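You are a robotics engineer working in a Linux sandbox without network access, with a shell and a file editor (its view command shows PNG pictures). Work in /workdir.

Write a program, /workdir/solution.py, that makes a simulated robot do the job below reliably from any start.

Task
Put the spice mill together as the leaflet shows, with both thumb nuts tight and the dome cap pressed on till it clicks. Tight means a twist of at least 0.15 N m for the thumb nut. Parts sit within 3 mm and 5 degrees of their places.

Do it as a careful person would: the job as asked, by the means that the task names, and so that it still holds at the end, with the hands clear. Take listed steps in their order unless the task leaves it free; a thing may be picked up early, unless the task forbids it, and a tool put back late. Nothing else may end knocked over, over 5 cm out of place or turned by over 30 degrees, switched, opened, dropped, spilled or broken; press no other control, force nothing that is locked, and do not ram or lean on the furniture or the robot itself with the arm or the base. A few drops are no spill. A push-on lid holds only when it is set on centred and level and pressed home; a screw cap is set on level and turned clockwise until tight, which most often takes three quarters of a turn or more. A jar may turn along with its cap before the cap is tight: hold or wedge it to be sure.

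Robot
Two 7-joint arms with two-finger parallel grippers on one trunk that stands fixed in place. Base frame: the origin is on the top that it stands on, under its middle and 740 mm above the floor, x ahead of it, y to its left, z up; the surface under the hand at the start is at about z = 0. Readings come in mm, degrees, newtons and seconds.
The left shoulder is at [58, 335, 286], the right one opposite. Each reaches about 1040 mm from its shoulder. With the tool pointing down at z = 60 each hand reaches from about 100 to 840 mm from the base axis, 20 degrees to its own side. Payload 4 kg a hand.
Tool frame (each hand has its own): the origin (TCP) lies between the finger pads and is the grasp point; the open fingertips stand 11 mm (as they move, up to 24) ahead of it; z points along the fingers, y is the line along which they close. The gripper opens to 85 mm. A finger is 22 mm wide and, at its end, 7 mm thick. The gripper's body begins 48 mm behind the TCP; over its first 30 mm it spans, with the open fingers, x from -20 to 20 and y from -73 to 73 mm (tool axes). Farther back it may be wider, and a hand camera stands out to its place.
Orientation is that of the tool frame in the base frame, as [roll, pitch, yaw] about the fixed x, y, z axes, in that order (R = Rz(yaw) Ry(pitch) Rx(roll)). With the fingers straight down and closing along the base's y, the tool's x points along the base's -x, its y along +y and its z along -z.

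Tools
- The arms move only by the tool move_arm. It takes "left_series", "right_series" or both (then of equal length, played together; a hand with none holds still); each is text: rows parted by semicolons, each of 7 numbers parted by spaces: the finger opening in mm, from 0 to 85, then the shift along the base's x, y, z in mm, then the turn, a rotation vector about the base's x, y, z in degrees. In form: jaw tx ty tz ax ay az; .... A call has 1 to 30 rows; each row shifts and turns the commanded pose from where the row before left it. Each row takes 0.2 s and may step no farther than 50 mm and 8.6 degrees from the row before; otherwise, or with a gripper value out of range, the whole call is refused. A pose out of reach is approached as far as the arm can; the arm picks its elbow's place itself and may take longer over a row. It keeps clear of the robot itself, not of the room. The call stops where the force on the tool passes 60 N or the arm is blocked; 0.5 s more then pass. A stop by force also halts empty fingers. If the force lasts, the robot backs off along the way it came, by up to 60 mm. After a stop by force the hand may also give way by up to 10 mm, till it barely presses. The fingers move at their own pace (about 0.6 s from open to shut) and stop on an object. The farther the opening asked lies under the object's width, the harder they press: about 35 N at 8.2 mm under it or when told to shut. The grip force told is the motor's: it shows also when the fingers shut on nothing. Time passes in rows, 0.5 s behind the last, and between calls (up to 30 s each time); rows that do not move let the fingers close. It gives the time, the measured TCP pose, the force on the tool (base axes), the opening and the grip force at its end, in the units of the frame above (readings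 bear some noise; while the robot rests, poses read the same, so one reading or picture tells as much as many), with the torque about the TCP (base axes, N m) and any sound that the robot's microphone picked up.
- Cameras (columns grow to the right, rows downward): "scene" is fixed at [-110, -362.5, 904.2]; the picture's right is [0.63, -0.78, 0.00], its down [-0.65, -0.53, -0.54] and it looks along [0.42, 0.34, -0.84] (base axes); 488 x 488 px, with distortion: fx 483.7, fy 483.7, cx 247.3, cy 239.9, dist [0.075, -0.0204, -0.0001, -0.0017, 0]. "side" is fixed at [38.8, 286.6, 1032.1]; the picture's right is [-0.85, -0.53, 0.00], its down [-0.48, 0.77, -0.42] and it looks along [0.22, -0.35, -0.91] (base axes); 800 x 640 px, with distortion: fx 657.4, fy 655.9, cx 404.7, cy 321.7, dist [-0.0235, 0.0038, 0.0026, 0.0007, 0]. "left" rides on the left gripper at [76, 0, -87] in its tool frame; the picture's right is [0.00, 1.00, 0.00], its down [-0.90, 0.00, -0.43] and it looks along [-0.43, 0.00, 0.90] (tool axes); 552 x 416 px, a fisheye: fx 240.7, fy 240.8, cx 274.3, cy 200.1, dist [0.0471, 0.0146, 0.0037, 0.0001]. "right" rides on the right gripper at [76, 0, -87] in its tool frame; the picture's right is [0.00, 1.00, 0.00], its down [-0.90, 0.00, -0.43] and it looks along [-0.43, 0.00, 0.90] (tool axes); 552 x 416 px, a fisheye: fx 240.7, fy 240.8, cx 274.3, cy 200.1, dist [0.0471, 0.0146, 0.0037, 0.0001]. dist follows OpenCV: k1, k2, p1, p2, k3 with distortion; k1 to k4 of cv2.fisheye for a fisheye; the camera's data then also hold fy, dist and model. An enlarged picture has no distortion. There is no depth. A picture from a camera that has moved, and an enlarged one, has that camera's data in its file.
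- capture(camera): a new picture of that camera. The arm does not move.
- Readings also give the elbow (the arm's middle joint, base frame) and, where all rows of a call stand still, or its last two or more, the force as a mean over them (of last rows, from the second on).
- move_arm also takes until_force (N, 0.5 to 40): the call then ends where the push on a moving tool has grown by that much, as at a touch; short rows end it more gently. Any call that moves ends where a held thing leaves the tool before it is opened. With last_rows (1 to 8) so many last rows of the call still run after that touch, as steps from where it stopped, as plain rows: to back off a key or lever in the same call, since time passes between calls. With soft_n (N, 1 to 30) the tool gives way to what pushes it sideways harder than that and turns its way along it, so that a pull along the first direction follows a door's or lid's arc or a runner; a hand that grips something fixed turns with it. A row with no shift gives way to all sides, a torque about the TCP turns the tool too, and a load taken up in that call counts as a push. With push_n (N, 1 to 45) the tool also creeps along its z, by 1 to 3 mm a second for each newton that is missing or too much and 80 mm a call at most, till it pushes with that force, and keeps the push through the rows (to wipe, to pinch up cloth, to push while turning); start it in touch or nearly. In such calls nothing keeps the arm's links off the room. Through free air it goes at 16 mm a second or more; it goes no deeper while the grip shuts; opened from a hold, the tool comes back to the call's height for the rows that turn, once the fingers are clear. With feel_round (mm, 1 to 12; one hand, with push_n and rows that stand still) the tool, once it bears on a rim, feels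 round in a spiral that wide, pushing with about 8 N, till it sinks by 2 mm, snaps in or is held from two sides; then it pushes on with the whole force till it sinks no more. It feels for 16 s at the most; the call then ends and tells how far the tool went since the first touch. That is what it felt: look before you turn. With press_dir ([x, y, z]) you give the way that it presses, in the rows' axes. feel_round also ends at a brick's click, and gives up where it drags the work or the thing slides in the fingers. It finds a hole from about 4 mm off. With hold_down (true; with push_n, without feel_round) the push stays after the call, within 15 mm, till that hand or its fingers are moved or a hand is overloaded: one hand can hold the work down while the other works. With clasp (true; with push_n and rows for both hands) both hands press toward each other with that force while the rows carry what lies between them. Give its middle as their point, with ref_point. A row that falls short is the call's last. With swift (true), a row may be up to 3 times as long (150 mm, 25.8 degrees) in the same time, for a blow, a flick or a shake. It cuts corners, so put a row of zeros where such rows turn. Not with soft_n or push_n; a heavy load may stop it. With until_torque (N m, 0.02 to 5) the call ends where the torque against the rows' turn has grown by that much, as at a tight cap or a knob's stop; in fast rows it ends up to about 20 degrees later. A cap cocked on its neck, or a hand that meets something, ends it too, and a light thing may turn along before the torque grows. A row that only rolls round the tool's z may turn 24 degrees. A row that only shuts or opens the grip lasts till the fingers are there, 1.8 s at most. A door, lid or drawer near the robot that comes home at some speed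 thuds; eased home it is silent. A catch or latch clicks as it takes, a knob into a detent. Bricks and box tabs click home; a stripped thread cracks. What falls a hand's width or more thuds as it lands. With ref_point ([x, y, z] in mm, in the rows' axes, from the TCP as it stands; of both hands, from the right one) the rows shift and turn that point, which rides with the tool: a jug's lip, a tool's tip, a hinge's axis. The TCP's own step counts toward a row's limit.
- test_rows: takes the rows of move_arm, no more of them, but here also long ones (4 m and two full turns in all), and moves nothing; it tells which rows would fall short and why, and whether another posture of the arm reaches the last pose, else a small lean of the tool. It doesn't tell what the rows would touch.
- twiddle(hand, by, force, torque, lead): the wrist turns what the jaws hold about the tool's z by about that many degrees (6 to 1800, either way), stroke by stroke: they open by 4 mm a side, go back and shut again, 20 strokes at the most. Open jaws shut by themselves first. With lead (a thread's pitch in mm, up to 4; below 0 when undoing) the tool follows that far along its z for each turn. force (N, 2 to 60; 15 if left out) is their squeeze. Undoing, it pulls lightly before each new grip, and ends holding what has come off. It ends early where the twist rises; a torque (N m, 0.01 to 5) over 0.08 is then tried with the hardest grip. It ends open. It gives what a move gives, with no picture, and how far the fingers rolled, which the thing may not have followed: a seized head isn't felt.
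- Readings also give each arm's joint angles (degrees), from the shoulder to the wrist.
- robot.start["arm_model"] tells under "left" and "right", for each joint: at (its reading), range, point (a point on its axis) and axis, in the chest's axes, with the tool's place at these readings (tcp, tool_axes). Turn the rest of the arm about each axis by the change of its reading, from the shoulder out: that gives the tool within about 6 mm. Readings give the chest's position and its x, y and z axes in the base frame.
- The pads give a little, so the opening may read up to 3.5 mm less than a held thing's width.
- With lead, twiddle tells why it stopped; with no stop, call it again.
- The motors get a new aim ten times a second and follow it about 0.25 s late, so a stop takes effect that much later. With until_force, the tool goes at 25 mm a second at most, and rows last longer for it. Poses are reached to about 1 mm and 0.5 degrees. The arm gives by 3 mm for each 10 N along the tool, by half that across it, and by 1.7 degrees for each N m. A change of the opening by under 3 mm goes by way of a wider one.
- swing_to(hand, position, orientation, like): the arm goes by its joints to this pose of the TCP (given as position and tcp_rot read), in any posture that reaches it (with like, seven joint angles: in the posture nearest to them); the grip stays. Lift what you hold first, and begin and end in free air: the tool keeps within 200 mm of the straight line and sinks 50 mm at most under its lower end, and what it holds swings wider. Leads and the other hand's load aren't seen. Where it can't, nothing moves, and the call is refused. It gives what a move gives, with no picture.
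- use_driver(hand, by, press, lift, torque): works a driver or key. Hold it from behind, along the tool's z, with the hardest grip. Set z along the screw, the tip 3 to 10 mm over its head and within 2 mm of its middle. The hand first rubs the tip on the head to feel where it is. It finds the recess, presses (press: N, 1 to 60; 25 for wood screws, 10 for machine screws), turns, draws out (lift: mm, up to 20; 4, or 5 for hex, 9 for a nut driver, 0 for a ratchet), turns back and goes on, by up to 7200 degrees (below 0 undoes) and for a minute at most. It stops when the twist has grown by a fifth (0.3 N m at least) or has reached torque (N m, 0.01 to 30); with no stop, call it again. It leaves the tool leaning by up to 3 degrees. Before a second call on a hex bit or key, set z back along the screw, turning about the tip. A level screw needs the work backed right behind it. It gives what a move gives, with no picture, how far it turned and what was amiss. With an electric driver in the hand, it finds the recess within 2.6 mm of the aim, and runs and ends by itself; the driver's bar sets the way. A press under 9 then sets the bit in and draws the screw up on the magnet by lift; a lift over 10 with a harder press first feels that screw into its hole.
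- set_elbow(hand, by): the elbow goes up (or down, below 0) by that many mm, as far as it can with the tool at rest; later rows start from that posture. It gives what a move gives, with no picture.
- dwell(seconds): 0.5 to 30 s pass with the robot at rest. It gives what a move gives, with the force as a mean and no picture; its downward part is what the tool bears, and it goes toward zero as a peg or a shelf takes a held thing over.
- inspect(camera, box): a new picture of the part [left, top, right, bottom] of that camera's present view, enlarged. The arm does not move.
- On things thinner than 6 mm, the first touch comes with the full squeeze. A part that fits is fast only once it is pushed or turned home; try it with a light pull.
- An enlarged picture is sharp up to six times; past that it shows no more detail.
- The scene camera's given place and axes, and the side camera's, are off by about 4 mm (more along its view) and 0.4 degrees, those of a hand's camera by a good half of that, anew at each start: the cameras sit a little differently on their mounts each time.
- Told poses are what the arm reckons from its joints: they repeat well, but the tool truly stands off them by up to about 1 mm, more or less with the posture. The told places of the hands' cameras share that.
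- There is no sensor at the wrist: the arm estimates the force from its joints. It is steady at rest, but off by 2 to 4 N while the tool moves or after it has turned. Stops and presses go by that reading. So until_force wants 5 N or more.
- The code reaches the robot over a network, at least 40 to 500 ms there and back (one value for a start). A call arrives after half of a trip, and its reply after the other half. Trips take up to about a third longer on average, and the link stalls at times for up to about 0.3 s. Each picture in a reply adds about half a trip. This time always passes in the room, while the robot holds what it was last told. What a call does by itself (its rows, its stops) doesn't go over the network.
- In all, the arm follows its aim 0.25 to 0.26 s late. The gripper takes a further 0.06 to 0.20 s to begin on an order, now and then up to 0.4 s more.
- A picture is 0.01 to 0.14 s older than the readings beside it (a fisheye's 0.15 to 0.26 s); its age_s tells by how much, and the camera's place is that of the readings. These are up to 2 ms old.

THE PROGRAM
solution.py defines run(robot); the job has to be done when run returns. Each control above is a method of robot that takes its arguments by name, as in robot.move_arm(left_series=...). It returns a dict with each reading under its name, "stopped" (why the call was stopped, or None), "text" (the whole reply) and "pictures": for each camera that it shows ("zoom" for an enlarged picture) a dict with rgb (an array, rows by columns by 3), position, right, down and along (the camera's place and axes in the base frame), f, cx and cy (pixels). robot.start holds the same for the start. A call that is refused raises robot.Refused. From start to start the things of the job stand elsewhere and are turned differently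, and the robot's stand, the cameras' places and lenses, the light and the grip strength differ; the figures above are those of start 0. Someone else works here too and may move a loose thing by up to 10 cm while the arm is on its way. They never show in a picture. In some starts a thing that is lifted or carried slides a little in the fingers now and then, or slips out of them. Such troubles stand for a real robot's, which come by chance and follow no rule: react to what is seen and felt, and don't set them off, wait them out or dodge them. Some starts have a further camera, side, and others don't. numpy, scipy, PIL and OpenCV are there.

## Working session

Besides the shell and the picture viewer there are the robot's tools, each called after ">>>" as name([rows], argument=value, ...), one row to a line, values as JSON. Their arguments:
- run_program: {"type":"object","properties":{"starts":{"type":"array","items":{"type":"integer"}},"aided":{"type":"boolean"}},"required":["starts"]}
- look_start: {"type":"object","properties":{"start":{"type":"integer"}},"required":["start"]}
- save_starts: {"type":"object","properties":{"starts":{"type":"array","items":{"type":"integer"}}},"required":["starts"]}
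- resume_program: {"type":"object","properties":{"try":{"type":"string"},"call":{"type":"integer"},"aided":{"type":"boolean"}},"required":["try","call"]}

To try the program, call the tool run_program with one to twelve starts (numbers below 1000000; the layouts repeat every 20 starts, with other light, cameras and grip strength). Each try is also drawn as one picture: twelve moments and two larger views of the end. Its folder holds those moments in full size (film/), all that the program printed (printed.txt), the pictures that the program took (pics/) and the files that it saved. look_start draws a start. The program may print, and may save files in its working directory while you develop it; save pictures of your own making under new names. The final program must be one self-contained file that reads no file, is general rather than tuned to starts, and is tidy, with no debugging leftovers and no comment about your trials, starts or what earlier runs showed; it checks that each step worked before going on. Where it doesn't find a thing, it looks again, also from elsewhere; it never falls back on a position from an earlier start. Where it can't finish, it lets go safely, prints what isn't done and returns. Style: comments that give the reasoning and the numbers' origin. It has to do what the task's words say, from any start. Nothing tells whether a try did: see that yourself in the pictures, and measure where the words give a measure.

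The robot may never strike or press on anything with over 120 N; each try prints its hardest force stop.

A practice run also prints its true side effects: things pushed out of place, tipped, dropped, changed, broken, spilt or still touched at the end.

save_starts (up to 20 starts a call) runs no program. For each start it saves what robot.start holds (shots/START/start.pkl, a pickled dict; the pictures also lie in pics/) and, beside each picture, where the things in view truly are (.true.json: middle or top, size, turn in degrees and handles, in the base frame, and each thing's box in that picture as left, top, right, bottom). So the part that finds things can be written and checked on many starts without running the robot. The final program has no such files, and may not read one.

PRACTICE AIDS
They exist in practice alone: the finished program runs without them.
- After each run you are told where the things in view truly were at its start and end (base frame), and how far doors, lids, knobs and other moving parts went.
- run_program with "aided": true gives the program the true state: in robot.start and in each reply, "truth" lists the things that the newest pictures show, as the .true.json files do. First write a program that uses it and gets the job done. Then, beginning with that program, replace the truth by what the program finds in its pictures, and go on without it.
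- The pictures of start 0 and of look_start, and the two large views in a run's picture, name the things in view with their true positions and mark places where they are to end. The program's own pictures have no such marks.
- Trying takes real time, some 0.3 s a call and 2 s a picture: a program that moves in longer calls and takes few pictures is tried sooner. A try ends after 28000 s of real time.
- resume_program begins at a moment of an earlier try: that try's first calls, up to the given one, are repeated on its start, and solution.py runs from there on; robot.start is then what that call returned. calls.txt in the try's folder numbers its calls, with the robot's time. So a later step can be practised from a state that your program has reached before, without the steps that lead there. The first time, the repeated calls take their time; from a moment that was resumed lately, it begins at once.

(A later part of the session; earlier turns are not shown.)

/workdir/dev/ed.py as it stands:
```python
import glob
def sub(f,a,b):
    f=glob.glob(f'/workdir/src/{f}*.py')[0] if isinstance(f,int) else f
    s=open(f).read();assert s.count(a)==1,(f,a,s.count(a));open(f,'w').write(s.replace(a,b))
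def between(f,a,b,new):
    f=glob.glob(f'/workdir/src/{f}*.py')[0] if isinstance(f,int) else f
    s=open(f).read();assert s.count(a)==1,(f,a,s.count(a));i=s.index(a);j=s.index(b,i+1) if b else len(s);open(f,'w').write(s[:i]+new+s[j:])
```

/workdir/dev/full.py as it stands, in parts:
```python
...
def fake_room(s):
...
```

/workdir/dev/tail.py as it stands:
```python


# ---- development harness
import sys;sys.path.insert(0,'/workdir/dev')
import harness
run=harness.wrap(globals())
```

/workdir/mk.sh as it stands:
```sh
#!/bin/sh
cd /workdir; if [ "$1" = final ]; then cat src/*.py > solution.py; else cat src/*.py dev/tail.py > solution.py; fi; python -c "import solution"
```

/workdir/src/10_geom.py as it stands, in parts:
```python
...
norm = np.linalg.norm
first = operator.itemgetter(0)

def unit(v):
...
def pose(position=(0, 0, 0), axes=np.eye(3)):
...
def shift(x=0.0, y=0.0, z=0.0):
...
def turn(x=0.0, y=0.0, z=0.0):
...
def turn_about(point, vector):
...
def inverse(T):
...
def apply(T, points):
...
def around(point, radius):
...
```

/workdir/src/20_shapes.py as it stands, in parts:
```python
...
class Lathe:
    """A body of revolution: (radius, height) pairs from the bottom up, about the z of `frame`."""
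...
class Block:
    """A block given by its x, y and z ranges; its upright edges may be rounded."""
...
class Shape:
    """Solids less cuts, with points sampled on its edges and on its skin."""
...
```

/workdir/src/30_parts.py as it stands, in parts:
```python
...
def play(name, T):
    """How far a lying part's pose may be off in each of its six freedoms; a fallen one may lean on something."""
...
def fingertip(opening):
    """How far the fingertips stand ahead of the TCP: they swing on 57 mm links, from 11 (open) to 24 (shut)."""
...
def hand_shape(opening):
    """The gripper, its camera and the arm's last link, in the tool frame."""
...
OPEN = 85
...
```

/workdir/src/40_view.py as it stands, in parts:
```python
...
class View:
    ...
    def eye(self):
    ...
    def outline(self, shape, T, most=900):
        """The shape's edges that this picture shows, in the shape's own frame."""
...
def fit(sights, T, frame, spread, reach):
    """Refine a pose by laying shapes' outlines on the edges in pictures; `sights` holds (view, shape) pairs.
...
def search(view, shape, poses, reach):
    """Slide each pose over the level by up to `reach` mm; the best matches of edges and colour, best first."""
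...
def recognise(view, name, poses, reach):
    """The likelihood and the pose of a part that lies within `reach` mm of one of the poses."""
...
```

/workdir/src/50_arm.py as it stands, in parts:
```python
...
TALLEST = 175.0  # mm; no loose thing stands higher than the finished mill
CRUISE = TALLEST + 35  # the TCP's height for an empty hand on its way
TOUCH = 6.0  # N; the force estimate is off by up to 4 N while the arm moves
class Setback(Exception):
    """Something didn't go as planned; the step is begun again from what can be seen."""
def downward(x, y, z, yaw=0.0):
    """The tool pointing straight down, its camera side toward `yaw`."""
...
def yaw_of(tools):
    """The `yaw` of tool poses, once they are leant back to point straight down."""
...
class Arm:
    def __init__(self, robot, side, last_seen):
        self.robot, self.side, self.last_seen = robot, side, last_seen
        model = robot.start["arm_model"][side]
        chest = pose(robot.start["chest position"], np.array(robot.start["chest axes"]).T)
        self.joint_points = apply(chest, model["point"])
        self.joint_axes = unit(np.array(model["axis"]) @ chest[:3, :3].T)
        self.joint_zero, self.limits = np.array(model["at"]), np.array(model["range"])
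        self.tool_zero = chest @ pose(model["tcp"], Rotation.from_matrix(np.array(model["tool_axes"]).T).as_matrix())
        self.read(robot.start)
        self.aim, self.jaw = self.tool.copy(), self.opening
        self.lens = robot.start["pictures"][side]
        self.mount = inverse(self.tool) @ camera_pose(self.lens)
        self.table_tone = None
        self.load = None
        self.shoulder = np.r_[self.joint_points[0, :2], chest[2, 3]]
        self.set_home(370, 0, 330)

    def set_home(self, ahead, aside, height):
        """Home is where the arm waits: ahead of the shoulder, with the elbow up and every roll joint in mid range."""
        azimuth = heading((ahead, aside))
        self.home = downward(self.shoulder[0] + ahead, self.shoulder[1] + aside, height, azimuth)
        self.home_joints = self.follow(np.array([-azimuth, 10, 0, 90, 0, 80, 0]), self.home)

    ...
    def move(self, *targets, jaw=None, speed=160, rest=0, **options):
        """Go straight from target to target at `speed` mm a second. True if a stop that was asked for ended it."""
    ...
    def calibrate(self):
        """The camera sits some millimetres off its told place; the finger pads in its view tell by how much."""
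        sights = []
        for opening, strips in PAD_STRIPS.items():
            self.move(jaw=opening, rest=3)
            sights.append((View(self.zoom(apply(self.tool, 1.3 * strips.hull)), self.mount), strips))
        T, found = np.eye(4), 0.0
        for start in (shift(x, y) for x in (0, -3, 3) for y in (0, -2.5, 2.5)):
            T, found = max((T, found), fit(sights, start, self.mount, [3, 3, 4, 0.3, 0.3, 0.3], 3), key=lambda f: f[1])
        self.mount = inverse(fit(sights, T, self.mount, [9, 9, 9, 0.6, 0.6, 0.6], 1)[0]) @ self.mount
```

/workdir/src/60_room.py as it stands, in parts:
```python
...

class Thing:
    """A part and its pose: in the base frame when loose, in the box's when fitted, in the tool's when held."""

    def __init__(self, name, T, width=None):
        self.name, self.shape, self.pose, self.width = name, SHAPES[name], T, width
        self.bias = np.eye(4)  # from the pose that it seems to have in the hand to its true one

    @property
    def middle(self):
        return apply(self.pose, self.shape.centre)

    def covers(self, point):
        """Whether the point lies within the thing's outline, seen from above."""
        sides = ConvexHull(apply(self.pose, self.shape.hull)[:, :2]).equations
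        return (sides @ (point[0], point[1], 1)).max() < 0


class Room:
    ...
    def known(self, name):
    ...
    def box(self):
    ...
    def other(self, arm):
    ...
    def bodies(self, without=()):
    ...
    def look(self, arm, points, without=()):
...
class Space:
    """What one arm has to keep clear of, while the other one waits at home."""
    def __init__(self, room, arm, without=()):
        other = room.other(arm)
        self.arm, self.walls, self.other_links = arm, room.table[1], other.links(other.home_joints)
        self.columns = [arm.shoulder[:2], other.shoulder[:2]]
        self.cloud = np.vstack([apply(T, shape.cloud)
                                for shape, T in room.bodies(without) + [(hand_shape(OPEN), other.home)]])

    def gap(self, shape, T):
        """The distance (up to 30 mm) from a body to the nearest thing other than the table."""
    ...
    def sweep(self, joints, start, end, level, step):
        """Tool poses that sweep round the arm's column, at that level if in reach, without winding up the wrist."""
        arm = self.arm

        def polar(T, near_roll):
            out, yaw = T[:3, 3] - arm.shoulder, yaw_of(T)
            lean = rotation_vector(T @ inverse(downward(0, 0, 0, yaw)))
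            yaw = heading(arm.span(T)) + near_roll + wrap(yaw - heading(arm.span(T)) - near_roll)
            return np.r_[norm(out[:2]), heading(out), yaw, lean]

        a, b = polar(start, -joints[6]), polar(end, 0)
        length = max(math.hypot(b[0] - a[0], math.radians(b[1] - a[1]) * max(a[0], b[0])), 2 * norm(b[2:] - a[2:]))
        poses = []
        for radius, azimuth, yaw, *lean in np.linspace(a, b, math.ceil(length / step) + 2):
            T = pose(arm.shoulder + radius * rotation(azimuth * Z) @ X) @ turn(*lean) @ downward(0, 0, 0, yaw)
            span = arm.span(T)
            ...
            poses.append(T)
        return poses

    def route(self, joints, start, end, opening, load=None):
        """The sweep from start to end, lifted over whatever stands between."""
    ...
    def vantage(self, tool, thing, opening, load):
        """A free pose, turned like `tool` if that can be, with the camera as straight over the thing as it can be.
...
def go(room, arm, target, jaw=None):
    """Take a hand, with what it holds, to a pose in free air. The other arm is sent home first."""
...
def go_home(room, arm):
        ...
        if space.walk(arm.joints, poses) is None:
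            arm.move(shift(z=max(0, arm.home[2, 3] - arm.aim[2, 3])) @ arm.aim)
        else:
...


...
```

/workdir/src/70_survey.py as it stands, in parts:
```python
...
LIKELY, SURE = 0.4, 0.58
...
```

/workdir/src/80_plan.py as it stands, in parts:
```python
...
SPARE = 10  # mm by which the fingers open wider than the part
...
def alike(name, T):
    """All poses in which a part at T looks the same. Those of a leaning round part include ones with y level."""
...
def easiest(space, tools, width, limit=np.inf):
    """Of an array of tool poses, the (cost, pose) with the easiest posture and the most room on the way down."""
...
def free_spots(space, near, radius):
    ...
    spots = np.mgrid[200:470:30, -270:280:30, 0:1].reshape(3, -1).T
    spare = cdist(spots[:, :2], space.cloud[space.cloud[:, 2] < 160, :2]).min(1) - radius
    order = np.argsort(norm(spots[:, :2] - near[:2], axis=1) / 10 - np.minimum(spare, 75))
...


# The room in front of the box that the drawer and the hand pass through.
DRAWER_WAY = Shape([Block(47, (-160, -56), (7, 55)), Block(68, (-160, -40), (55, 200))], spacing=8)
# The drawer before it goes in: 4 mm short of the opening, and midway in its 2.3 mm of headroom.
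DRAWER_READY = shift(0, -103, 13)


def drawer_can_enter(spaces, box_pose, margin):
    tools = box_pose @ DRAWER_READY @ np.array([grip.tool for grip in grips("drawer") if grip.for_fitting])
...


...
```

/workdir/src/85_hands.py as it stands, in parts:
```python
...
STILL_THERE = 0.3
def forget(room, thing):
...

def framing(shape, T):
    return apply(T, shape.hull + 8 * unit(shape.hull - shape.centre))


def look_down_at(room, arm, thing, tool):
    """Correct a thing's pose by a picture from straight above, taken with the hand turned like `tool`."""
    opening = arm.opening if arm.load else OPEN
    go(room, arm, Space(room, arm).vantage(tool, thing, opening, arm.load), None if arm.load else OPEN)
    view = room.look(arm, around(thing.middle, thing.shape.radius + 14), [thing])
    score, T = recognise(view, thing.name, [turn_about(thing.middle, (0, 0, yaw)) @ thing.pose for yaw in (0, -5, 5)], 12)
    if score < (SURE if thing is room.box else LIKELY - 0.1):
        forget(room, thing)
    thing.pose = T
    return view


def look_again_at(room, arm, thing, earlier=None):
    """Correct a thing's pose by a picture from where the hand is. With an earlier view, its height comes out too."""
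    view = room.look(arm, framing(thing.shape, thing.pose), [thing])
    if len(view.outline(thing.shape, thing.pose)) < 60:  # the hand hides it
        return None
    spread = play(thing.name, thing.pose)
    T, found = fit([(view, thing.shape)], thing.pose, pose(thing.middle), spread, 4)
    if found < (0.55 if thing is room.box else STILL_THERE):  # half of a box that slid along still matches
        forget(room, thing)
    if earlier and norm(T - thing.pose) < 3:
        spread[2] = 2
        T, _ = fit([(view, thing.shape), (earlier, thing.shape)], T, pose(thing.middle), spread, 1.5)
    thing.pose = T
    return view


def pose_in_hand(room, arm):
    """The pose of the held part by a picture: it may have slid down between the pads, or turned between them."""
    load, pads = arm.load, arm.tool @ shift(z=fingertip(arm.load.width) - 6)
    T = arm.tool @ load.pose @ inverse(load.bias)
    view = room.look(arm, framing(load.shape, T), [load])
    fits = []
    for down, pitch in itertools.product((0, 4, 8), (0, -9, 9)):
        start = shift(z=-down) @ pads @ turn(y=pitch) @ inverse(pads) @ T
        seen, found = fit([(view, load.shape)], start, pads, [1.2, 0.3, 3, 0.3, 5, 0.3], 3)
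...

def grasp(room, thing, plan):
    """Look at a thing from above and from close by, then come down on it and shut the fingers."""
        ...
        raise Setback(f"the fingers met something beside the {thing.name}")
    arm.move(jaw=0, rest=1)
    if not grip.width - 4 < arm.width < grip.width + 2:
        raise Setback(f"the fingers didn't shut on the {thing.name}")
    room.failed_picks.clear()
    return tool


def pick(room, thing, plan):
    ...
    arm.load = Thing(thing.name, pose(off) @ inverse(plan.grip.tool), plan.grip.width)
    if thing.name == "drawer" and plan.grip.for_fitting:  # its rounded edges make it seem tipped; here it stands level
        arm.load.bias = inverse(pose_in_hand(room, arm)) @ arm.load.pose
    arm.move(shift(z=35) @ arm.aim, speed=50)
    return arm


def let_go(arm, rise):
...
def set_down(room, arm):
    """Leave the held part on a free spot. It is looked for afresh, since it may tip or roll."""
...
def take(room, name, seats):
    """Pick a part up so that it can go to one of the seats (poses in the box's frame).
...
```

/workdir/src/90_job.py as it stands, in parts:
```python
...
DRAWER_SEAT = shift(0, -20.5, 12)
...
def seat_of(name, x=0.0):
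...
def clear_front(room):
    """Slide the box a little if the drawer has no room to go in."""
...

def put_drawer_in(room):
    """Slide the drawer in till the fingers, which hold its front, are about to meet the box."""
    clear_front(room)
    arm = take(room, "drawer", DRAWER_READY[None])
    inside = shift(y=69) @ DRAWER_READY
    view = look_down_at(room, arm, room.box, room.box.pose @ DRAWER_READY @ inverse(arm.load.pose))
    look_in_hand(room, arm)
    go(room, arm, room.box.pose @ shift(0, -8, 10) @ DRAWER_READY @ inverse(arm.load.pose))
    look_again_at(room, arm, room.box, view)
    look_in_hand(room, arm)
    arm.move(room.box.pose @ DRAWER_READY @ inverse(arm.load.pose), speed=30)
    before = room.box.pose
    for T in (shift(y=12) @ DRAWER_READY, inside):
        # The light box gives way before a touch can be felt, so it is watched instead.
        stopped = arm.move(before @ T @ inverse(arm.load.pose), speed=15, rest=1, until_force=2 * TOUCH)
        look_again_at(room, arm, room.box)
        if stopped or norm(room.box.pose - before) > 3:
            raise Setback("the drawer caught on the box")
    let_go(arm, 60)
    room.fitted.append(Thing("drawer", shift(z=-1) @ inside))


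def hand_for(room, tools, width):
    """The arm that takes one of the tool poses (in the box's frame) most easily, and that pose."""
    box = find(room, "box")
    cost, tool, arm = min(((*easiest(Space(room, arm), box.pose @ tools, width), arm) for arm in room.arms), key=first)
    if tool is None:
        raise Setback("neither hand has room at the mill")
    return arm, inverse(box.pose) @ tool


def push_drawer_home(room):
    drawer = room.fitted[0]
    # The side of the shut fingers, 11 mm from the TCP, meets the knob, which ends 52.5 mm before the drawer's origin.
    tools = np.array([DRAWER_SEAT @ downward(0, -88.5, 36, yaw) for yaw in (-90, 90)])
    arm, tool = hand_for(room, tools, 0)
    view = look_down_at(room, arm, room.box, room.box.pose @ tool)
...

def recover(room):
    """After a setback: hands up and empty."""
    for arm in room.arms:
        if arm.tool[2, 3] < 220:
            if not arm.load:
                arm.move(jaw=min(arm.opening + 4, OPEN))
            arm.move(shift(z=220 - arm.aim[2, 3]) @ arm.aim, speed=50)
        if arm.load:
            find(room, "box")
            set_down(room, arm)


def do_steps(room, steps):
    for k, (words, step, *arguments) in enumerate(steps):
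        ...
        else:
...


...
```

```bash
cd /workdir && grep -B6 -A3 "out of reach," runs/021_start0/log.txt | grep -v inspect | cut -c1-350 | head -14;  grep "out of reach," runs/021_start0/log.txt | tail -2 | cut -c1-350; grep -E "^[0-9]+ (mo|sw) l" runs/021_start0/log.txt | tail -1
```

```text
  FIT look_again_at bridge 1 0.97 [ 0.09  0.11 -0.  ] [-0. -0. -0.] err[ 1.4  0.2 -0.4] yaw150 tilt0
  FIT look_again_at bridge 2 0.98 [-0.14  0.01 -0.43] [-0. -0.  0.] err[ 1.3  0.2 -0.8] yaw150 tilt0
189 mo r  t398 202.3,268.4,46.9 -179.9,0,-30.3 F-0.4,1.8,-0.7 Mz-0.07 w28.5/0  | q 81,56,9,66,-9,58,-101
190 mo r until_force=9.0 t400 202.2,268.2,25 -179.9,0,-30.3 F-0.9,0.2,2.4 Mz-0.03 w28.5/0  | q 81,58,9,67,-9,56,-101
191 mo r  t401 202.2,268.3,25.2 -179.9,0,-30.3 F0.5,-0.3,2.5 Mz-0.08 w18/35  | q 81,58,9,67,-9,56,-101
192 mo r  t402 202.4,268,60.5 -179.9,0,-30.3 F2.5,0,0.6 Mz-0.25 w18/34  | q 81,55,10,66,-9,60,-101
193 mo r  t406 203.1,267.7,346.5 -179.9,0,-30.3 F0.4,-0.6,1.3 Mz-0.13 w18/34 right hand out of reach, approached as far as the arm can: row 10 (row 10: the arm would meet the other arm; short by 32.0 mm and 0.0 degrees) | q 79,48,10,26,-8,106,-104
PRINT Trying to fit the bridge: the right arm didn't get there: out of reach.
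> recover
> set_down
194 mo r  t407 202.8,267.8,346.4 -179.9,0,-30.3 F0,-0.4,0.8 Mz-0.12 w18/35 right hand out of reach, approached as far as the arm can: row 1 (row 1: the arm would meet the other arm; short by 32.0 mm and 0.0 degrees) | q 79,48,10,26,-8,106,-104
PRINT Trying to fit the bridge: the right arm didn't get there: out of reach.
> recover
> set_down
195 mo r  t408 202.8,267.9,346.3 -179.9,0,-30.3 F-0.2,-0.8,0.9 Mz-0.11 w18/35 right hand out of reach, approached as far as the arm can: row 1 (row 1: the arm would meet the other arm; short by 32.0 mm and 0.0 degrees) | q 79,48,10,26,-8,106,-104
196 mo r  t409 202.8,267.9,346.3 -179.9,0,-30.3 F-0.3,-0.7,0.8 Mz-0.11 w18/35 right hand out of reach, approached as far as the arm can: row 1 (row 1: the arm would meet the other arm; short by 32.0 mm and 0.0 degrees) | q 79,48,10,26,-8,106,-104
182 sw l  t378 390.3,449.8,409.9 -180,0.2,20 F-0.3,0.7,-0.2 Mz-0.28 w85.2/0  | q -16,5,5,82,0,93,1
```

```bash
cd /workdir/dev && cat full.py | head -30; cat > /tmp/v.py <<'EOF'
import sys;sys.path.insert(0,'/workdir/dev')
from full import *
room=fake_room(0);L,R=room.arms
for n in('drawer','ring','spindle','hopper'):
    room.loose.remove(room.known(n));room.fitted.append(Thing(n,DRAWER_SEAT if n=='drawer' else seat_of(n)))
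room.loose.remove(room.known('bridge'))
sp=Space(room,R);a=downward(202,268,60,-30)
load=Thing('bridge',inverse(a)@shift(202,268,35)@turn(z=150),18)
_,tool=easiest(sp,room.box.pose@alike('bridge',seat_of('bridge'))@inverse(load.pose),18)
b=sp.vantage(tool,room.box,18,load);print(b[:3,3],yaw_of(b))
for T in sp.route(np.array([81,55,10,66,-9,60,-101.]),a,b,18,load)[::2]: print(T[:3,3].round(),round(yaw_of(T)),round(sp.gap(hand_shape(18),T)),round(sp.gap(hand_shape(18),shift(z=200-T[2,3])@T)))
EOF
python /tmp/v.py
```

```text
import glob,sys,time,types
sys.path.insert(0,'/workdir/dev')
from show import *
from spy import NAMES
from lay import truth
for f in sorted(glob.glob('/workdir/src/*.py')): exec(compile(open(f).read(),f,'exec'))
exec(open('/workdir/dev/core.py').read().split("'exec'))\n")[1])
def true_thing(t):
    n=NAMES[t['name']];sh=SHAPES[n]
    return Thing(n,pose(t['centre'])@turn(z=t['yaw'])@pose(-sh.centre))
def fake_room(s):
    room=Room(types.SimpleNamespace(start=pickle.load(open(f'/workdir/shots/{s}/start.pkl','rb'))))
    for t in truth(s):
        if t['name']=='leaflet':
            F=shift(*t['centre'][:2])@turn(z=t['yaw']+90)@shift(-96.5);room.fixtures+=[(sh,F@T) for sh,T in LEAFLET];room.table[1]=(F[0,3]+205,600)
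        else:
            th=true_thing(t);th.pose[2,3]=0
            if t['tilt']>5: th.pose=pose(t['centre'])@turn(z=-60)@turn(y=88)@pose(-th.shape.centre)
            room.loose.append(th)
    room.front_known=True
    for arm in room.arms: arm.set_home(330, min(120 * np.sign(arm.shoulder[1]), room.table[1, 1] - 115 - arm.shoulder[1]), 410)
    return room
[186.3   75.28 209.97] 1.999999999999993
[202. 268.  60.] -30 30 30
[202. 259.  60.] -46 30 30
[202. 249.  60.] -61 30 30
[201. 240.  60.] -77 30 30
[201. 231.  60.] -92 30 30
[201. 222.  60.] -108 30 30
[200. 212.  60.] -124 30 30
[200. 203.  60.] -139 30 30
[199. 194.  60.] -155 25 30
[198. 185.  70.] -171 24 30
[198. 176.  94.] 174 29 30
[197. 166. 110.] 158 27 30
[196. 157. 134.] 143 30 30
[195. 148. 154.] 127 30 30
[194. 139. 170.] 111 30 30
[193. 130. 170.] 96 30 30
[192. 121. 170.] 80 30 30
[191. 112. 160.] 64 21 30
[190. 103. 170.] 49 22 30
[189.  93. 170.] 33 22 30
[188.  84. 194.] 18 30 30
[186.  75. 210.] 2 30 30
```

View /workdir/runs/021_start0/film.png

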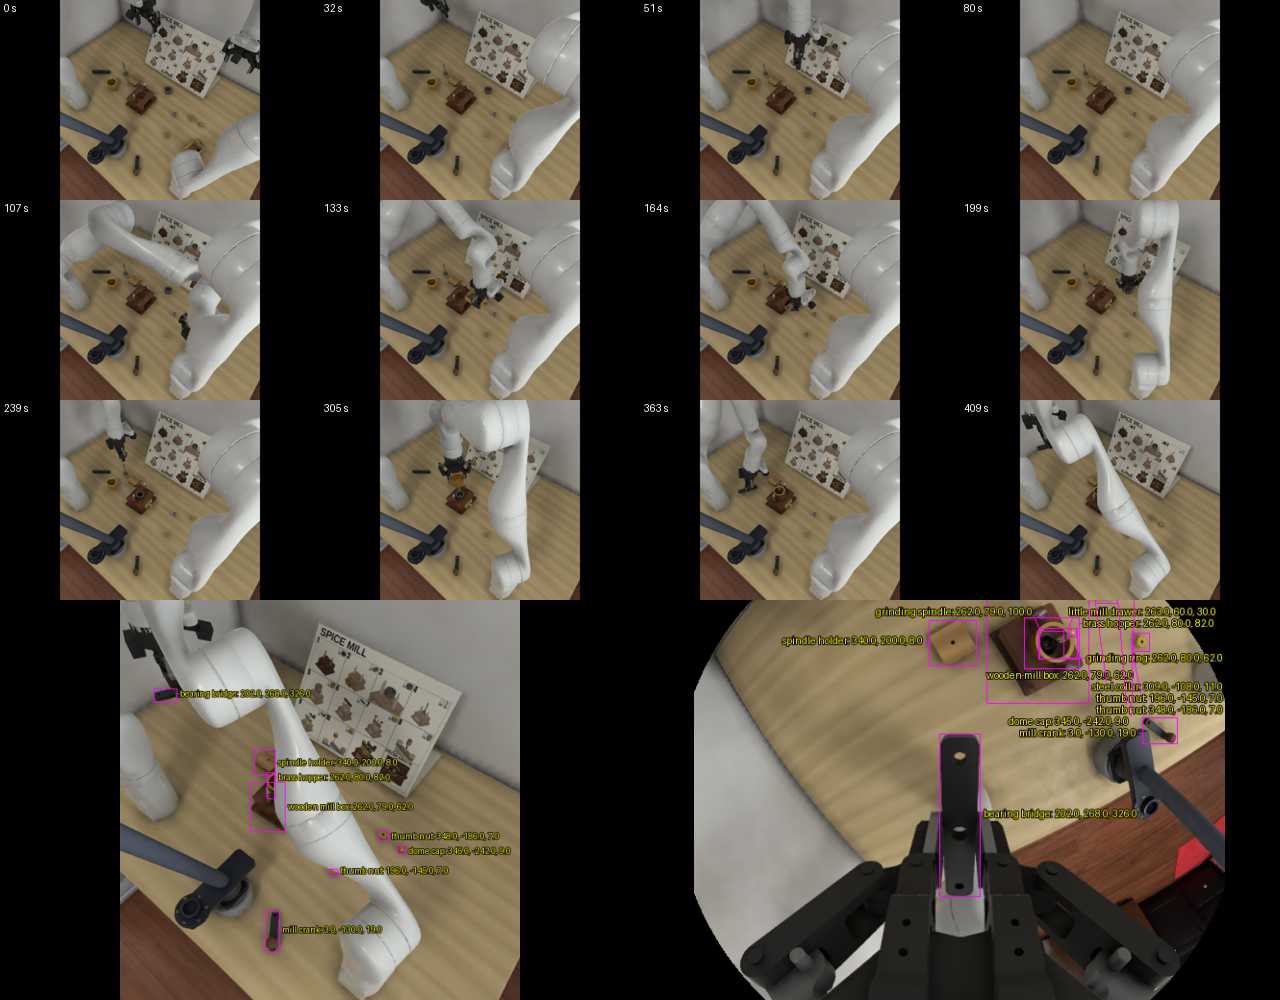

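```bash
cd /workdir && cat > /tmp/e.py <<'EOF'
import sys;sys.path.insert(0,'/workdir/dev')
from ed import *
sub(10,"first = operator.itemgetter(0)","first, second = operator.itemgetter(0), operator.itemgetter(1)")
sub(50,"key=lambda f: f[1])","key=second)")
sub(50,"        self.set_home(370, 0, 330)","        self.sense = np.sign(self.joint_axes[0, 2])  # the two arms' roll joints count opposite ways\n        self.set_home(370, 0, 330)")
sub(50,"[-azimuth, 10,","[self.sense * azimuth, 10,")
sub(60,"polar(start, -joints[6])","polar(start, arm.sense * joints[6])")
sub(60,"        self.bias = np.eye(4)  # from the pose that it seems to have in the hand to its true one\n","")
sub(60,"""        self.cloud = np.vstack([apply(T, shape.cloud)
                                for shape, T in room.bodies(without) + [(hand_shape(OPEN), other.home)]])
""","""        bodies = room.bodies(without) + [(hand_shape(OPEN), other.home)]
        if room.box_moved:
            bodies.append((WHEREVER_THE_BOX_IS, room.box.pose))
        self.cloud = np.vstack([apply(T, shape.cloud) for shape, T in bodies])
""")
sub(60,"class Thing:","WHEREVER_THE_BOX_IS = Shape([Lathe([(170, 0), (170, TALLEST)])], spacing=8)  # once it has been moved by up to 10 cm\n\n\nclass Thing:")
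sub(60,"arm.move(shift(z=max(0, arm.home[2, 3] - arm.aim[2, 3])) @ arm.aim)","arm.move(shift(z=max(0, CRUISE + 60 - arm.aim[2, 3])) @ arm.aim)  # a swing may sink by 50 mm")
sub(80,"    spare = cdist(","    spots = spots[cdist(spots[:, :2], space.columns).min(1) > 220]\n    spare = cdist(")
between(85,"def framing","def grasp",'''def framing(shape, T):
    return apply(T, shape.hull + 8 * unit(shape.hull - shape.centre))


def nudged(thing):
    return [turn_about(thing.middle, (0, 0, yaw)) @ thing.pose for yaw in (0, -5, 5, -10, 10)]


def look_down_at(room, arm, thing, tool):
    """Correct a thing's pose by a picture from straight above, taken with the hand turned like `tool`."""
    opening = arm.opening if arm.load else OPEN
    go(room, arm, Space(room, arm).vantage(tool, thing, opening, arm.load), None if arm.load else OPEN)
    view = room.look(arm, around(thing.middle, thing.shape.radius + 14), [thing])
    score, T = recognise(view, thing.name, nudged(thing), 12)
    if score < (SURE if thing is room.box else LIKELY - 0.1):
        forget(room, thing)
    thing.pose = T
    return view


def look_again_at(room, arm, thing, earlier=None):
    """Correct a thing's pose by a picture from where the hand is. With an earlier view, its height comes out too."""
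    view = room.look(arm, framing(thing.shape, thing.pose), [thing])
    if len(view.outline(thing.shape, thing.pose)) < 60:  # the hand hides it
        return
    sights, spread = [(view, thing.shape)], play(thing.name, thing.pose)
    T, found = fit(sights, thing.pose, pose(thing.middle), spread, 4)
    for _, start in search(view, thing.shape, nudged(thing), 15)[:3] if found < 0.7 else []:
        elsewhere, more = fit(sights, start, pose(thing.middle), spread, 5)
        if more > found + 0.1:
            T, found = elsewhere, more
    if found < (0.55 if thing is room.box else STILL_THERE):  # half of a box that slid along still matches
        forget(room, thing)
    if earlier and norm(T - thing.pose) < 3:
        spread[2] = 2
        T, _ = fit(sights + [(earlier, thing.shape)], T, pose(thing.middle), spread, 1.5)
    thing.pose = T


def look_in_hand(room, arm):
    """Correct the pose of the held part: it may have slid down between the pads, or turned between them."""
    load, pads = arm.load, arm.tool @ shift(z=fingertip(arm.load.width) - 6)
    T = arm.tool @ load.pose
    view = room.look(arm, framing(load.shape, T), [load])
    fits = []
    for down, pitch in itertools.product((0, 4, 8), (0, -9, 9)):
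        start = shift(z=-down) @ pads @ turn(y=pitch) @ inverse(pads) @ T
        seen, found = fit([(view, load.shape)], start, pads, [1.2, 0.3, 3, 0.3, 5, 0.3], 3)
        fits.append((found - 0.08 * bool(down or pitch), seen))
        if found > (0.5 if load.name == "drawer" else 0.8):
            break
    found, seen = max(fits, key=first)
    if found < STILL_THERE:
        raise Setback(f"the {load.name} doesn't sit in the fingers as it should")
    load.pose = inverse(arm.tool) @ seen


def shut_on(arm, name, width):
    arm.move(jaw=0, rest=1)
    if not width - 4 < arm.width < width + 2:
        raise Setback(f"the fingers didn't shut on the {name}")


''')
sub(85,"""    arm.move(jaw=0, rest=1)
    if not grip.width - 4 < arm.width < grip.width + 2:
        raise Setback(f"the fingers didn't shut on the {thing.name}")
""","    shut_on(arm, thing.name, grip.width)\n")
between(85,'    if thing.name == "drawer" and plan',"    arm.move(shift(z=35)","")
between(80,"# The room in front of the box","def drawer_can_enter",'''# The room in front of the box that the drawer and the hand pass through.
DRAWER_WAY = Shape([Block(47, (-166, -56), (2, 45)), Block(68, (-170, -40), (45, 200))], spacing=8)
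# Before it goes in, the drawer stands on the table, 3.5 mm short of the plinth.
DRAWER_READY = shift(y=-112)


''')
between(90,"def put_drawer_in","def hand_for",'''def put_drawer_in(room):
    """Slide the drawer in till the fingers, which hold its front, are about to meet the box."""
    clear_front(room)
    arm, box = take(room, "drawer", DRAWER_READY[None]), room.box
    drawer, level_grip = arm.load, inverse(arm.load.pose)
    view = look_down_at(room, arm, box, box.pose @ DRAWER_READY @ level_grip)
    look_in_hand(room, arm)
    go(room, arm, box.pose @ shift(z=18) @ DRAWER_READY @ inverse(drawer.pose))
    look_again_at(room, arm, box, view)
    # With 2.3 mm of headroom it has to be level to under a degree. No picture tells that, but the table makes it so.
    arm.move(box.pose @ DRAWER_READY @ inverse(drawer.pose), speed=10, rest=1, until_force=TOUCH)
    arm.load, room.last_seen["drawer"] = None, (box.pose @ DRAWER_READY)[:3, 3]
    arm.move(jaw=drawer.width + SPARE, rest=1)
    arm.move(box.pose @ DRAWER_READY @ level_grip, rest=2)
    shut_on(arm, "drawer", drawer.width)
    arm.load, drawer.pose = drawer, inverse(level_grip)

    def tool_at(depth):
        return box.pose @ shift(0, depth, 13.1) @ DRAWER_READY @ level_grip

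    arm.move(tool_at(0), speed=30)
    try:
        for depth in (22, 48, 78):  # the light box gives way before a touch can be felt, so it is watched instead
            before = box.pose
            stopped = arm.move(tool_at(depth), speed=15, rest=1, until_force=2 * TOUCH)
            look_again_at(room, arm, box)
            if stopped or (inverse(before) @ box.pose)[1, 3] > depth / 5:
                raise Setback("the drawer caught on the box")
    except Setback:
        arm.move(tool_at(0), speed=30)
        raise
    let_go(arm, 60)
    room.fitted.append(Thing("drawer", shift(0, depth, 12) @ DRAWER_READY))


''')
between(90,"def recover","def do_steps",'''def recover(room):
    """After a setback: hands up and empty."""
    for arm in room.arms:
        if arm.aim[2, 3] < CRUISE + 10:
            if not arm.load:
                arm.move(jaw=min(arm.opening + 4, OPEN))
            arm.move(shift(z=CRUISE + 10 - arm.aim[2, 3]) @ arm.aim, speed=50)
        if arm.load:
            set_down(room, arm)


''')
EOF
python /tmp/e.py; ./mk.sh; cd dev; timeout 550 python p1.py 0 1 4 6 9 10 16 19 2 3 5 8 12 | cut -c1-120
```

```text
0 dra l4 rin r3 spi l1 hop r2 bri STAGE ('l', 12, 20) nut l0 nut l0 col l1 cra l5 cap l2 4s
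1 BOX 15mm 8deg 1 dra l5 rin l3 spi r1 hop l2 bri l5 nut l0 nut l4 col l1 cra l5 cap l1 4s
4 BOX 30mm 16deg 0 dra l3 rin l3 spi r48 hop r2 bri l5 nut r0 nut l1 col l1 cra l6 cap STAGE ('r', 11, 20) 14s
6 BOX 15mm -8deg 0 dra r5 rin STAGE ('r', 6, 10) spi l0 hop l2 bri l8 nut r0 nut l0 col l1 cra l4 cap r2 3s
9 BOX 45mm -32deg 0 dra l4 rin r2 spi r0 hop r3 bri l6 nut l1 nut r0 col l1 cra l6 cap l2 1s
10 BOX 0mm -8deg 0 dra l3 rin l3 spi l0 hop r2 bri STAGE ('r', 6, 10) nut l0 nut l0 col l1 cra STAGE ('l', 7, 10) cap l1
16 BOX 15mm -8deg 0 dra l5 rin r3 spi l0 hop STAGE ('l', 2, 10) bri r7 nut r1 nut l0 col l1 cra l2 cap l3 1s
19 BOX 15mm -48deg 0 dra l1 rin r3 spi l0 hop r2 bri STAGE ('r', 9, 10) nut r0 nut l1 col l1 cra r2 cap l2 4s
2 dra l3 rin l3 spi l0 hop STAGE ('r', 2, 10) bri l5 nut STAGE ('l', 7, 10) nut l0 col l1 cra r4 cap STAGE ('l', 4, 0) 3
3 dra r3 rin STAGE ('l', 4, 10) spi r0 hop STAGE ('r', 2, 10) bri l6 nut l1 nut l1 col r1 cra l3 cap r1 2s
5 dra r1 rin r3 spi l1 hop STAGE ('r', 2, 10) bri l7 nut r1 nut l0 col r1 cra r3 cap l2 1s
8 dra STAGE ('l', 4, 0) rin r3 spi l0 hop r3 bri l5 nut r0 nut l0 col l1 cra r5 cap r3 1s
12 dra l2 rin STAGE ('r', 2, 10) spi r0 hop l2 bri r6 nut STAGE ('l', 3, 10) nut r0 col l1 cra STAGE ('l', 2, 0) cap l3 
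```

>>> run_program(starts=[7,0], aided=true)

```text
start 7: the program ran to its end; ended at 224 s after 111 calls; force stops 0; side effects: none; picture: runs/022_start7/film.png
truly, at the start (base frame, mm): wooden mill box middle [297.0, 27.0, 62.0], turned 8.0 degrees; little mill drawer middle [291.0, -133.0, 18.0], turned -88.0 degrees; grinding ring middle [117.0, 224.0, 10.0], turned -24.0 degrees; grinding spindle middle [242.0, 134.0, 54.0], turned 151.0 degrees; brass hopper middle [265.0, 252.0, 22.0], turned 76.0 degrees; bearing bridge middle [534.0, 270.0, 5.0], turned -156.0 degrees; steel collar middle [408.0, -71.0, 11.0], turned 77.0 degrees; mill crank middle [451.0, -146.0, 19.0], turned -121.0 degrees; thumb nut middle [431.0, -424.0, 7.0], turned 111.0 degrees; thumb nut middle [317.0, -235.0, 7.0], turned 154.0 degrees; dome cap middle [224.0, -229.0, 9.0], turned 95.0 degrees; spindle holder middle [390.0, 150.0, 8.0], turned -90.0 degrees; leaflet middle [608.0, -24.0, 133.0], turned -87.0 degrees
truly, at the end (base frame, mm): wooden mill box middle [297.0, 27.0, 62.0], turned 8.0 degrees; little mill drawer middle [299.0, 8.0, 30.0], turned 8.0 degrees; grinding ring middle [117.0, 224.0, 10.0], turned -24.0 degrees; grinding spindle middle [242.0, 134.0, 54.0], turned 151.0 degrees; brass hopper middle [265.0, 252.0, 22.0], turned 76.0 degrees; bearing bridge middle [534.0, 270.0, 5.0], turned -156.0 degrees; steel collar middle [408.0, -71.0, 11.0], turned 77.0 degrees; mill crank middle [451.0, -146.0, 19.0], turned -121.0 degrees; thumb nut middle [431.0, -424.0, 7.0], turned 111.0 degrees; thumb nut middle [317.0, -235.0, 7.0], turned 154.0 degrees; dome cap middle [224.0, -229.0, 9.0], turned 95.0 degrees
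Trying to fit the grinding ring: the ring can't be gripped where it lies.
Trying to fit the grinding ring: the ring can't be gripped where it lies.
Trying to fit the grinding ring: the ring can't be gripped where it lies.
Not done: fit the grinding ring, fit the spindle, fit the hopper, fit the bridge, put the first thumb nut on, tighten the first thumb nut, put the second thumb nut on, tighten the second thumb nut, fit the collar, fit the crank, put the dome cap on, press the dome cap home

start 0: the program ran to its end; ended at 323 s after 175 calls; force stops 0; side effects: none; picture: runs/022_start0/film.png
truly, at the start (base frame, mm): wooden mill box middle [262.0, 78.0, 62.0], turned 2.0 degrees; little mill drawer middle [218.0, -286.0, 18.0], turned 75.0 degrees; grinding ring middle [407.0, 9.0, 10.0], turned -85.0 degrees; grinding spindle middle [347.0, 276.0, 54.0], turned 31.0 degrees; brass hopper middle [237.0, 269.0, 22.0], turned 103.0 degrees; bearing bridge middle [269.0, 397.0, 5.0], turned 127.0 degrees; steel collar middle [309.0, -108.0, 11.0], turned 176.0 degrees; mill crank middle [3.0, -130.0, 19.0], turned -142.0 degrees; thumb nut middle [196.0, -145.0, 7.0], turned -150.0 degrees; thumb nut middle [348.0, -186.0, 7.0], turned -176.0 degrees; dome cap middle [345.0, -242.0, 9.0], turned -140.0 degrees; leaflet middle [579.0, 40.0, 133.0], turned -90.0 degrees; spindle holder middle [340.0, 200.0, 8.0], turned -90.0 degrees
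truly, at the end (base frame, mm): wooden mill box middle [262.0, 78.0, 62.0], turned 2.0 degrees; little mill drawer middle [263.0, 58.0, 30.0], turned 2.0 degrees; grinding ring middle [263.0, 78.0, 62.0], turned -92.0 degrees; grinding spindle middle [347.0, 276.0, 54.0], turned 31.0 degrees; brass hopper middle [237.0, 269.0, 22.0], turned 103.0 degrees; bearing bridge middle [269.0, 397.0, 5.0], turned 127.0 degrees; steel collar middle [309.0, -108.0, 11.0], turned 176.0 degrees; mill crank middle [3.0, -130.0, 19.0], turned -142.0 degrees; thumb nut middle [196.0, -145.0, 7.0], turned -150.0 degrees; thumb nut middle [348.0, -186.0, 7.0], turned -176.0 degrees; dome cap middle [345.0, -242.0, 9.0], turned -140.0 degrees
Trying to fit the grinding ring: the ring isn't where it was.
Trying to fit the spindle: the right hand met something on its way.
Trying to fit the spindle: the right hand met something on its way.
Trying to fit the spindle: the spindle isn't where it was.
Not done: fit the spindle, fit the hopper, fit the bridge, put the first thumb nut on, tighten the first thumb nut, put the second thumb nut on, tighten the second thumb nut, fit the collar, fit the crank, put the dome cap on, press the dome cap home
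```

```bash
cd /workdir; sed -n '/STEP fit the grinding/,/PRINT/p' runs/022_start7/log.txt | cut -c1-200; grep -E "^[0-9]+ sw" runs/022_start7/log.txt | cut -c1-200;  grep -B5 PRINT runs/022_start0/log.txt | grep -v inspect | cut -c1-250 | head -24
```

```text
STEP fit the grinding ring call 108 cpu 20 t208
  PLAN ring [ 723.28 -103.16   22.19] None 0.1s
  PLAN ring [ 723.28 -103.16   22.19] None 1.4s
PRINT Trying to fit the grinding ring: the ring can't be gripped where it lies.
STEP fit the grinding ring call 110 cpu 21 t215
  PLAN ring [ 723.28 -103.16   22.19] None 0.0s
  PLAN ring [ 723.28 -103.16   22.19] None 1.5s
PRINT Trying to fit the grinding ring: the ring can't be gripped where it lies.
STEP fit the grinding ring call 110 cpu 23 t215
  PLAN ring [ 723.28 -103.16   22.19] None 0.0s
  PLAN ring [ 723.28 -103.16   22.19] None 1.4s
PRINT Trying to fit the grinding ring: the ring can't be gripped where it lies.
3 sw l  t14 429.4,330,330 -180,0,-0.2 F-0.5,-1.6,-5.3 Mz-0.1 w85.2/0  | q -1,8,-1,93,0,78,0
8 sw r  t27 430.2,-330,329.8 -179.9,0,-0.1 F-1.6,-0.1,-0.1 Mz-0.38 w85.2/0  | q 0,8,0,93,0,78,0
22 sw r  t44 390,-450,409.9 179.8,0.1,-19.9 F-2.5,-0.3,1.3 Mz-0.42 w85.2/0  | q -19,5,1,82,0,93,0
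44 sw l  t78 389.8,449.9,410.2 -179.9,0,19.8 F-1.2,-3.7,-0.8 Mz-0.02 w85.2/0  | q -17,5,3,82,0,93,1
98 sw r  t185 390,-450.3,409.7 180,-0.1,-19.8 F-0.9,1.3,-0.5 Mz-0.17 w67.6/0  | q -25,5,-5,82,0,92,0
  FIT look_again_at ring 1 0.00 [-0.08 -0.28  0.  ] [ 0. -0.  0.] err[-48.5 -80.7   0.1] yaw-87 tilt0
  FIT look_again_at ring 1 0.00 [-2.77  1.73  0.  ] [ 0.  0. -0.] err[-66.2 -80.3   0.1] yaw-87 tilt0
  FIT look_again_at ring 1 0.00 [-3.82  0.31  0.  ] [ 0.  0. -0.] err[-65.5 -80.1   0.1] yaw-87 tilt0
  FIT look_again_at ring 1 0.00 [-3.37  0.58  0.  ] [ 0.  0. -0.] err[-65.1 -79.8   0.1] yaw-87 tilt0
PRINT Trying to fit the grinding ring: the ring isn't where it was.
--
  FIT check_seated ring 1 0.94 [ 0.18  0.2  -0.91] [-0.1  0.1 -0. ] err[ 0.2 -0.  -0.6] yaw-92 tilt0
STEP fit the spindle call 163 cpu 37 t289
  PLAN spindle [587.7  140.73   8.65] ('right', np.float64(43.2), 'tilt', 57, 'grip', np.int64(8)) 1.9s
164 mo r  t295 584.7,68,201 179.6,0,86.8 F-2.6,2.5,2.8 Mz0 w86/0  | q 30,57,-27,38,23,88,41
165 mo r until_force=12.0 t297 584.6,68.1,189.9 179.3,0.1,86.9 F-1.5,0.1,2 Mz-0.08 w85.5/0 stopped in row 3 (right hand): FORCE; .. line, as far along as the tool got | q 30,57,-27,40,23,86,41
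PRINT Trying to fit the spindle: the right hand met something on its way.
--
166 mo r  t298 584.1,68.2,190.2 179.8,0.1,86.6 F-0.9,1.1,2.2 Mz-0.04 w86/0  | q 30,57,-27,39,22,87,40
167 mo r  t299 584.5,67.7,220.5 179.8,0,86.5 F-0.6,-1.7,2.5 Mz-0.18 w85.2/0  | q 30,57,-26,34,22,92,42
STEP fit the spindle call 167 cpu 39 t299
  PLAN spindle [587.7  140.73   8.65] ('right', np.float64(44.1), 'tilt', 47, 'grip', np.int64(7)) 1.4s
168 mo r until_force=12.0 t302 584.1,67.3,209.7 179.5,0.1,86.5 F-1.5,-0.8,0.4 Mz-0.16 w85.2/0 stopped in row 3 (right hand): FORCE; .. line, as far along as the tool got | q 30,56,-26,37,22,89,41
PRINT Trying to fit the spindle: the right hand met something on its way.
--
  PLAN spindle [587.7  140.73   8.65] ('right', np.float64(44.5), 'tilt', 47, 'grip', np.int64(8)) 0.6s
171 mo r  t310 479.7,186.2,199.4 -179.3,0,-93.6 F0.3,-1,-0.1 Mz0.01 w85.2/0  | q 53,56,6,36,-4,87,-143
172 mo r until_force=12.0 t314 479.7,186.1,122.6 -179.3,0,-93.6 F-1.2,0.4,2.2 Mz-0.03 w85.2/0  | q 52,58,3,46,-2,76,-143
  REC look_down_at spindle 0.19 [ -5.78 -15.96   0.75] err[ 233.5 -151.   -45.3] yaw31 tilt0
```

```bash
cd /workdir && for r in 022_start7 022_start0; do sed -n '1,/^STEP/p' runs/$r/log.txt | grep -E "ID|mo " | sed -n '/ID/,$p' | cut -c1-100 | sed 's/ F-\?[0-9].*//'; done
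```

```text
  ID [288.75  35.  ] 91.25 False 0.98 box 0 0.6s err[ 0.4 -0.3  0. ] yaw8 tilt0
  ID [411.25 -71.25] 18.75 False 0.57 collar 0 1.5s err[ 0.4 -0.4  0.1] yaw77 tilt0
  ID [ 288.75 -137.5 ] 66.25 False 0.7 drawer 0 0.5s err[ 0.4 -0.2 -0.3] yaw-88 tilt0
  ID [392.5  151.25] 42.5 False 0.82 holder 0 0.3s err[ 0.3 -0.   0. ] yaw-90 tilt0
  ID [238.75 138.75] 21.25 False 0.75 spindle 0 1.4s err[ 0.4 -0.1 -0. ] yaw151 tilt0
  ID [ 455.   -151.25] 51.25 False 0.82 crank 0 0.7s err[0.1 0.3 0. ] yaw-121 tilt0
  ID [ 317.5 -237.5] 25.0 False 0.83 nut 0 0.4s err[ 0.5 -0.3  0.1] yaw154 tilt0
  ID [ 222.5  -231.25] 21.25 False 0.75 cap 0 0.3s err[ 0.1  0.2 -0.4] yaw95 tilt0
33 mo l until_force=12.0 t63 411.6,-72.7,219 -180,0.2,-60
  ID [406.25 -67.5 ] 20.0 True 0.48 collar 0 2.2s err[-0.2 -0.8  0.1] yaw77 tilt0
  ID [561.25  -2.5 ] 18.75 False 0.29 bridge 0 0.8s err[  30.1 -262.6   -0.4] yaw-156 tilt0
37 mo l  t71 330.1,278.8,319.6 179.9,-0.3,-0.1
  ID [255. 250.] 47.5 False 0.86 hopper 0 0.5s err[0.5 0.5 0.6] yaw76 tilt0
  ID [520.   266.25] 42.5 False 0.95 bridge 0 0.4s err[ 0.5  0.6 -0.4] yaw-156 tilt0
  ID [117.5 220. ] 52.5 False 0.23 ring 0 0.2s err[31.2 11.6  0.1] yaw-24 tilt0
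  ID [132.5 102.5] 20.0 False 0.23 ring 0 0.2s err[  -1.8 -124.5    0.1] yaw-24 tilt0
43 mo l  t77 390.1,448.7,409.5 -179.9,0,19.9
45 mo r  t82 329.3,-280.6,320 -179.8,0,-0.2
  ID [ 433.75 -425.  ] 25.0 False 0.78 nut 0 0.2s err[1.3 0.4 0.1] yaw111 tilt0
48 mo r  t87 598,-4.7,219.2 180,0.2,29.8
  ID [703.75 -16.25] 116.25 False 0.15 ring 0 0.1s err[ 503.  -199.3    0.1] yaw-24 tilt0
  ID [580.   161.25] 176.25 False 0.27 ring 0 0.1s err[ 493.2 -184.2    0.1] yaw-24 tilt0
  ID [695.  157.5] 25.0 False 0.26 ring 0 0.1s err[558.6 -65.7   0.1] yaw-24 tilt0
53 mo r  t95 389,-450.2,410.7 -179.6,-0.2,-20
54 mo l  t101 609.8,75.2,219.7 -179.7,0,-29.9
  ID [691.25 103.75] 28.75 False 0.2 ring 0 0.1s err[ 547.7 -142.5    0.1] yaw-24 tilt0
  ID [707.5   63.75] 21.25 False 0.22 ring 0 0.1s err[ 569.  -180.1    0.1] yaw-24 tilt0
  ID [707.5  40. ] 17.5 False 0.19 ring 0 0.1s err[ 603.8 -194.9    0.1] yaw-24 tilt0
  ID [707.5  -78.75] 93.75 False 0.19 ring 0 0.1s err[ 551.7 -231.6    0.1] yaw-24 tilt0
60 mo l  t108 389.4,450.2,410.6 179.9,-0.2,19.9
61 mo r  t115 629.5,-192.9,220.7 179.8,0,116.7
62 mo r  t117 657.4,-93.7,220.4 179.8,-0.1,150
  ID [661.25 -78.75] 76.25 True 0.47 ring 89 0.5s err[ 606.3 -327.2   12.2] yaw-24 tilt0
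  ID [656.25  -6.25] 56.25 False 0.25 ring 0 0.1s err[ 573.2 -239.4    0.1] yaw-24 tilt0
  ID [ 676.25 -273.75] 18.75 False 0.26 ring 0 0.1s err[ 542.7 -501.8    0.1] yaw-24 tilt0
  ID [ 715.   -276.25] 18.75 False 0.25 ring 0 0.1s err[ 618.1 -520.4    0.1] yaw-24 tilt0
  ID [410.   12.5] 32.5 False 0.64 ring 0 0.5s err[0.4 0.  0.1] yaw-85 tilt0
  ID [ 307.5 -110. ] 20.0 False 0.5 collar 0 2.0s err[-0.3  0.3  0.1] yaw176 tilt0
  ID [245.  90.] 95.0 False 0.95 box 0 0.6s err[ 0.4 -0.2 -0. ] yaw2 tilt0
  ID [ 347.5  -188.75] 23.75 False 0.79 nut 0 0.5s err[-0.6 -0.   0.1] yaw-176 tilt0
  ID [342.5 202.5] 42.5 False 0.88 holder 0 0.2s err[ 0.5 -0.2  0. ] yaw-90 tilt0
  ID [ 193.75 -147.5 ] 23.75 False 0.87 nut 0 0.3s err[0.4 0.8 0.1] yaw-150 tilt0
  ID [ 345. -245.] 22.5 False 0.72 cap 0 0.3s err[ 0.2 -0.3 -0.5] yaw-140 tilt0
  ID [563.75  77.5 ] 16.25 False 0.36 collar 0 1.3s err[243.8 177.1   0.1] yaw176 tilt0
  ID [563.75  82.5 ] 32.5 False 0.34 spindle 0 1.4s err[ 236.3 -173.6    0. ] yaw31 tilt0
34 mo l until_force=12.0 t61 307.3,-110.3,218.8 -180,-0.1,-60
  ID [ 306.25 -102.5 ] 20.0 True 0.48 collar 0 4.2s err[-0.4  0.6  0.1] yaw176 tilt0
37 mo l  t71 329.4,279.5,318.9 179.9,-0.2,-0.1
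  ID [346.25 275.  ] 20.0 True 0.3 spindle 0 3.9s err[11.   8.6 -0. ] yaw31 tilt0
  ID [225. 270.] 50.0 False 0.93 hopper 0 1.4s err[0.9 0.1 0.6] yaw103 tilt0
  ID [267.5 400. ] 55.0 False 1.01 bridge 0 0.4s err[ 0.4  0.1 -0.4] yaw127 tilt0
42 mo l  t80 388.5,448.9,409.3 -180,-0.1,19.9
44 mo r  t85 329.4,-280.4,319.7 179.7,0,0
  ID [ 207.5  -286.25] 70.0 False 0.66 drawer 0 0.5s err[ 1.  -0.8 -0.3] yaw75 tilt0
47 mo r  t89 390.1,-450.4,410 -179.7,0.1,-19.9
48 mo l  t94 581.8,94.8,220.1 -179.8,-0.1,-60
  ID [590.   153.75] 18.75 True 0.41 spindle 97 1.4s err[ 240.7 -135.3  -45.3] yaw31 tilt0
  ID [631.25 121.25] 96.25 False 0.44 spindle 0 0.6s err[ 261.2 -234.2   -0. ] yaw31 tilt0
  ID [600. -35.] 102.5 False 0.32 crank 0 0.6s err[633.9   7.8   0. ] yaw-142 tilt0
53 mo l until_force=12.0 t101 589,153.2,220.8 -179.8,-0.2,-60.1
  ID [550.   226.25] 23.75 False 0.32 crank 0 0.5s err[569.6 368.4   0. ] yaw-142 tilt0
  ID [676.25 223.75] 23.75 False 0.35 spindle 0 0.5s err[319.4 -66.   -0. ] yaw31 tilt0
  ID [623.75  31.25] 93.75 False 0.27 crank 0 0.6s err[593.2 185.6   0.1] yaw-142 tilt0
  ID [676.25 275.  ] 27.5 False 0.33 crank 0 0.5s err[690.1 377.9   0.1] yaw-142 tilt0
  ID [525.    -6.25] 18.75 False 0.3 crank 0 0.5s err[511.  105.7   0.1] yaw-142 tilt0
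  ID [566.25 -42.5 ] 55.0 False 0.37 spindle 0 0.5s err[ 187.4 -315.4   -0. ] yaw31 tilt0
61 mo l  t108 348,282.2,220 179.9,0,-0.1
  ID [343.75 277.5 ] 20.0 True 0.26 crank 0 0.9s err[350.1 402.3   0. ] yaw-142 tilt0
  ID [521.25 217.5 ] 23.75 False 0.32 crank 0 0.3s err[540.5 348.1   0.1] yaw-142 tilt0
65 mo l  t116 -15.2,-133.7,220.4 -179.8,0.1,-89.9
  ID [   3.75 -128.75] 46.25 True 0.78 crank 0 1.0s err[-0.1 -0.   0. ] yaw-142 tilt0
```

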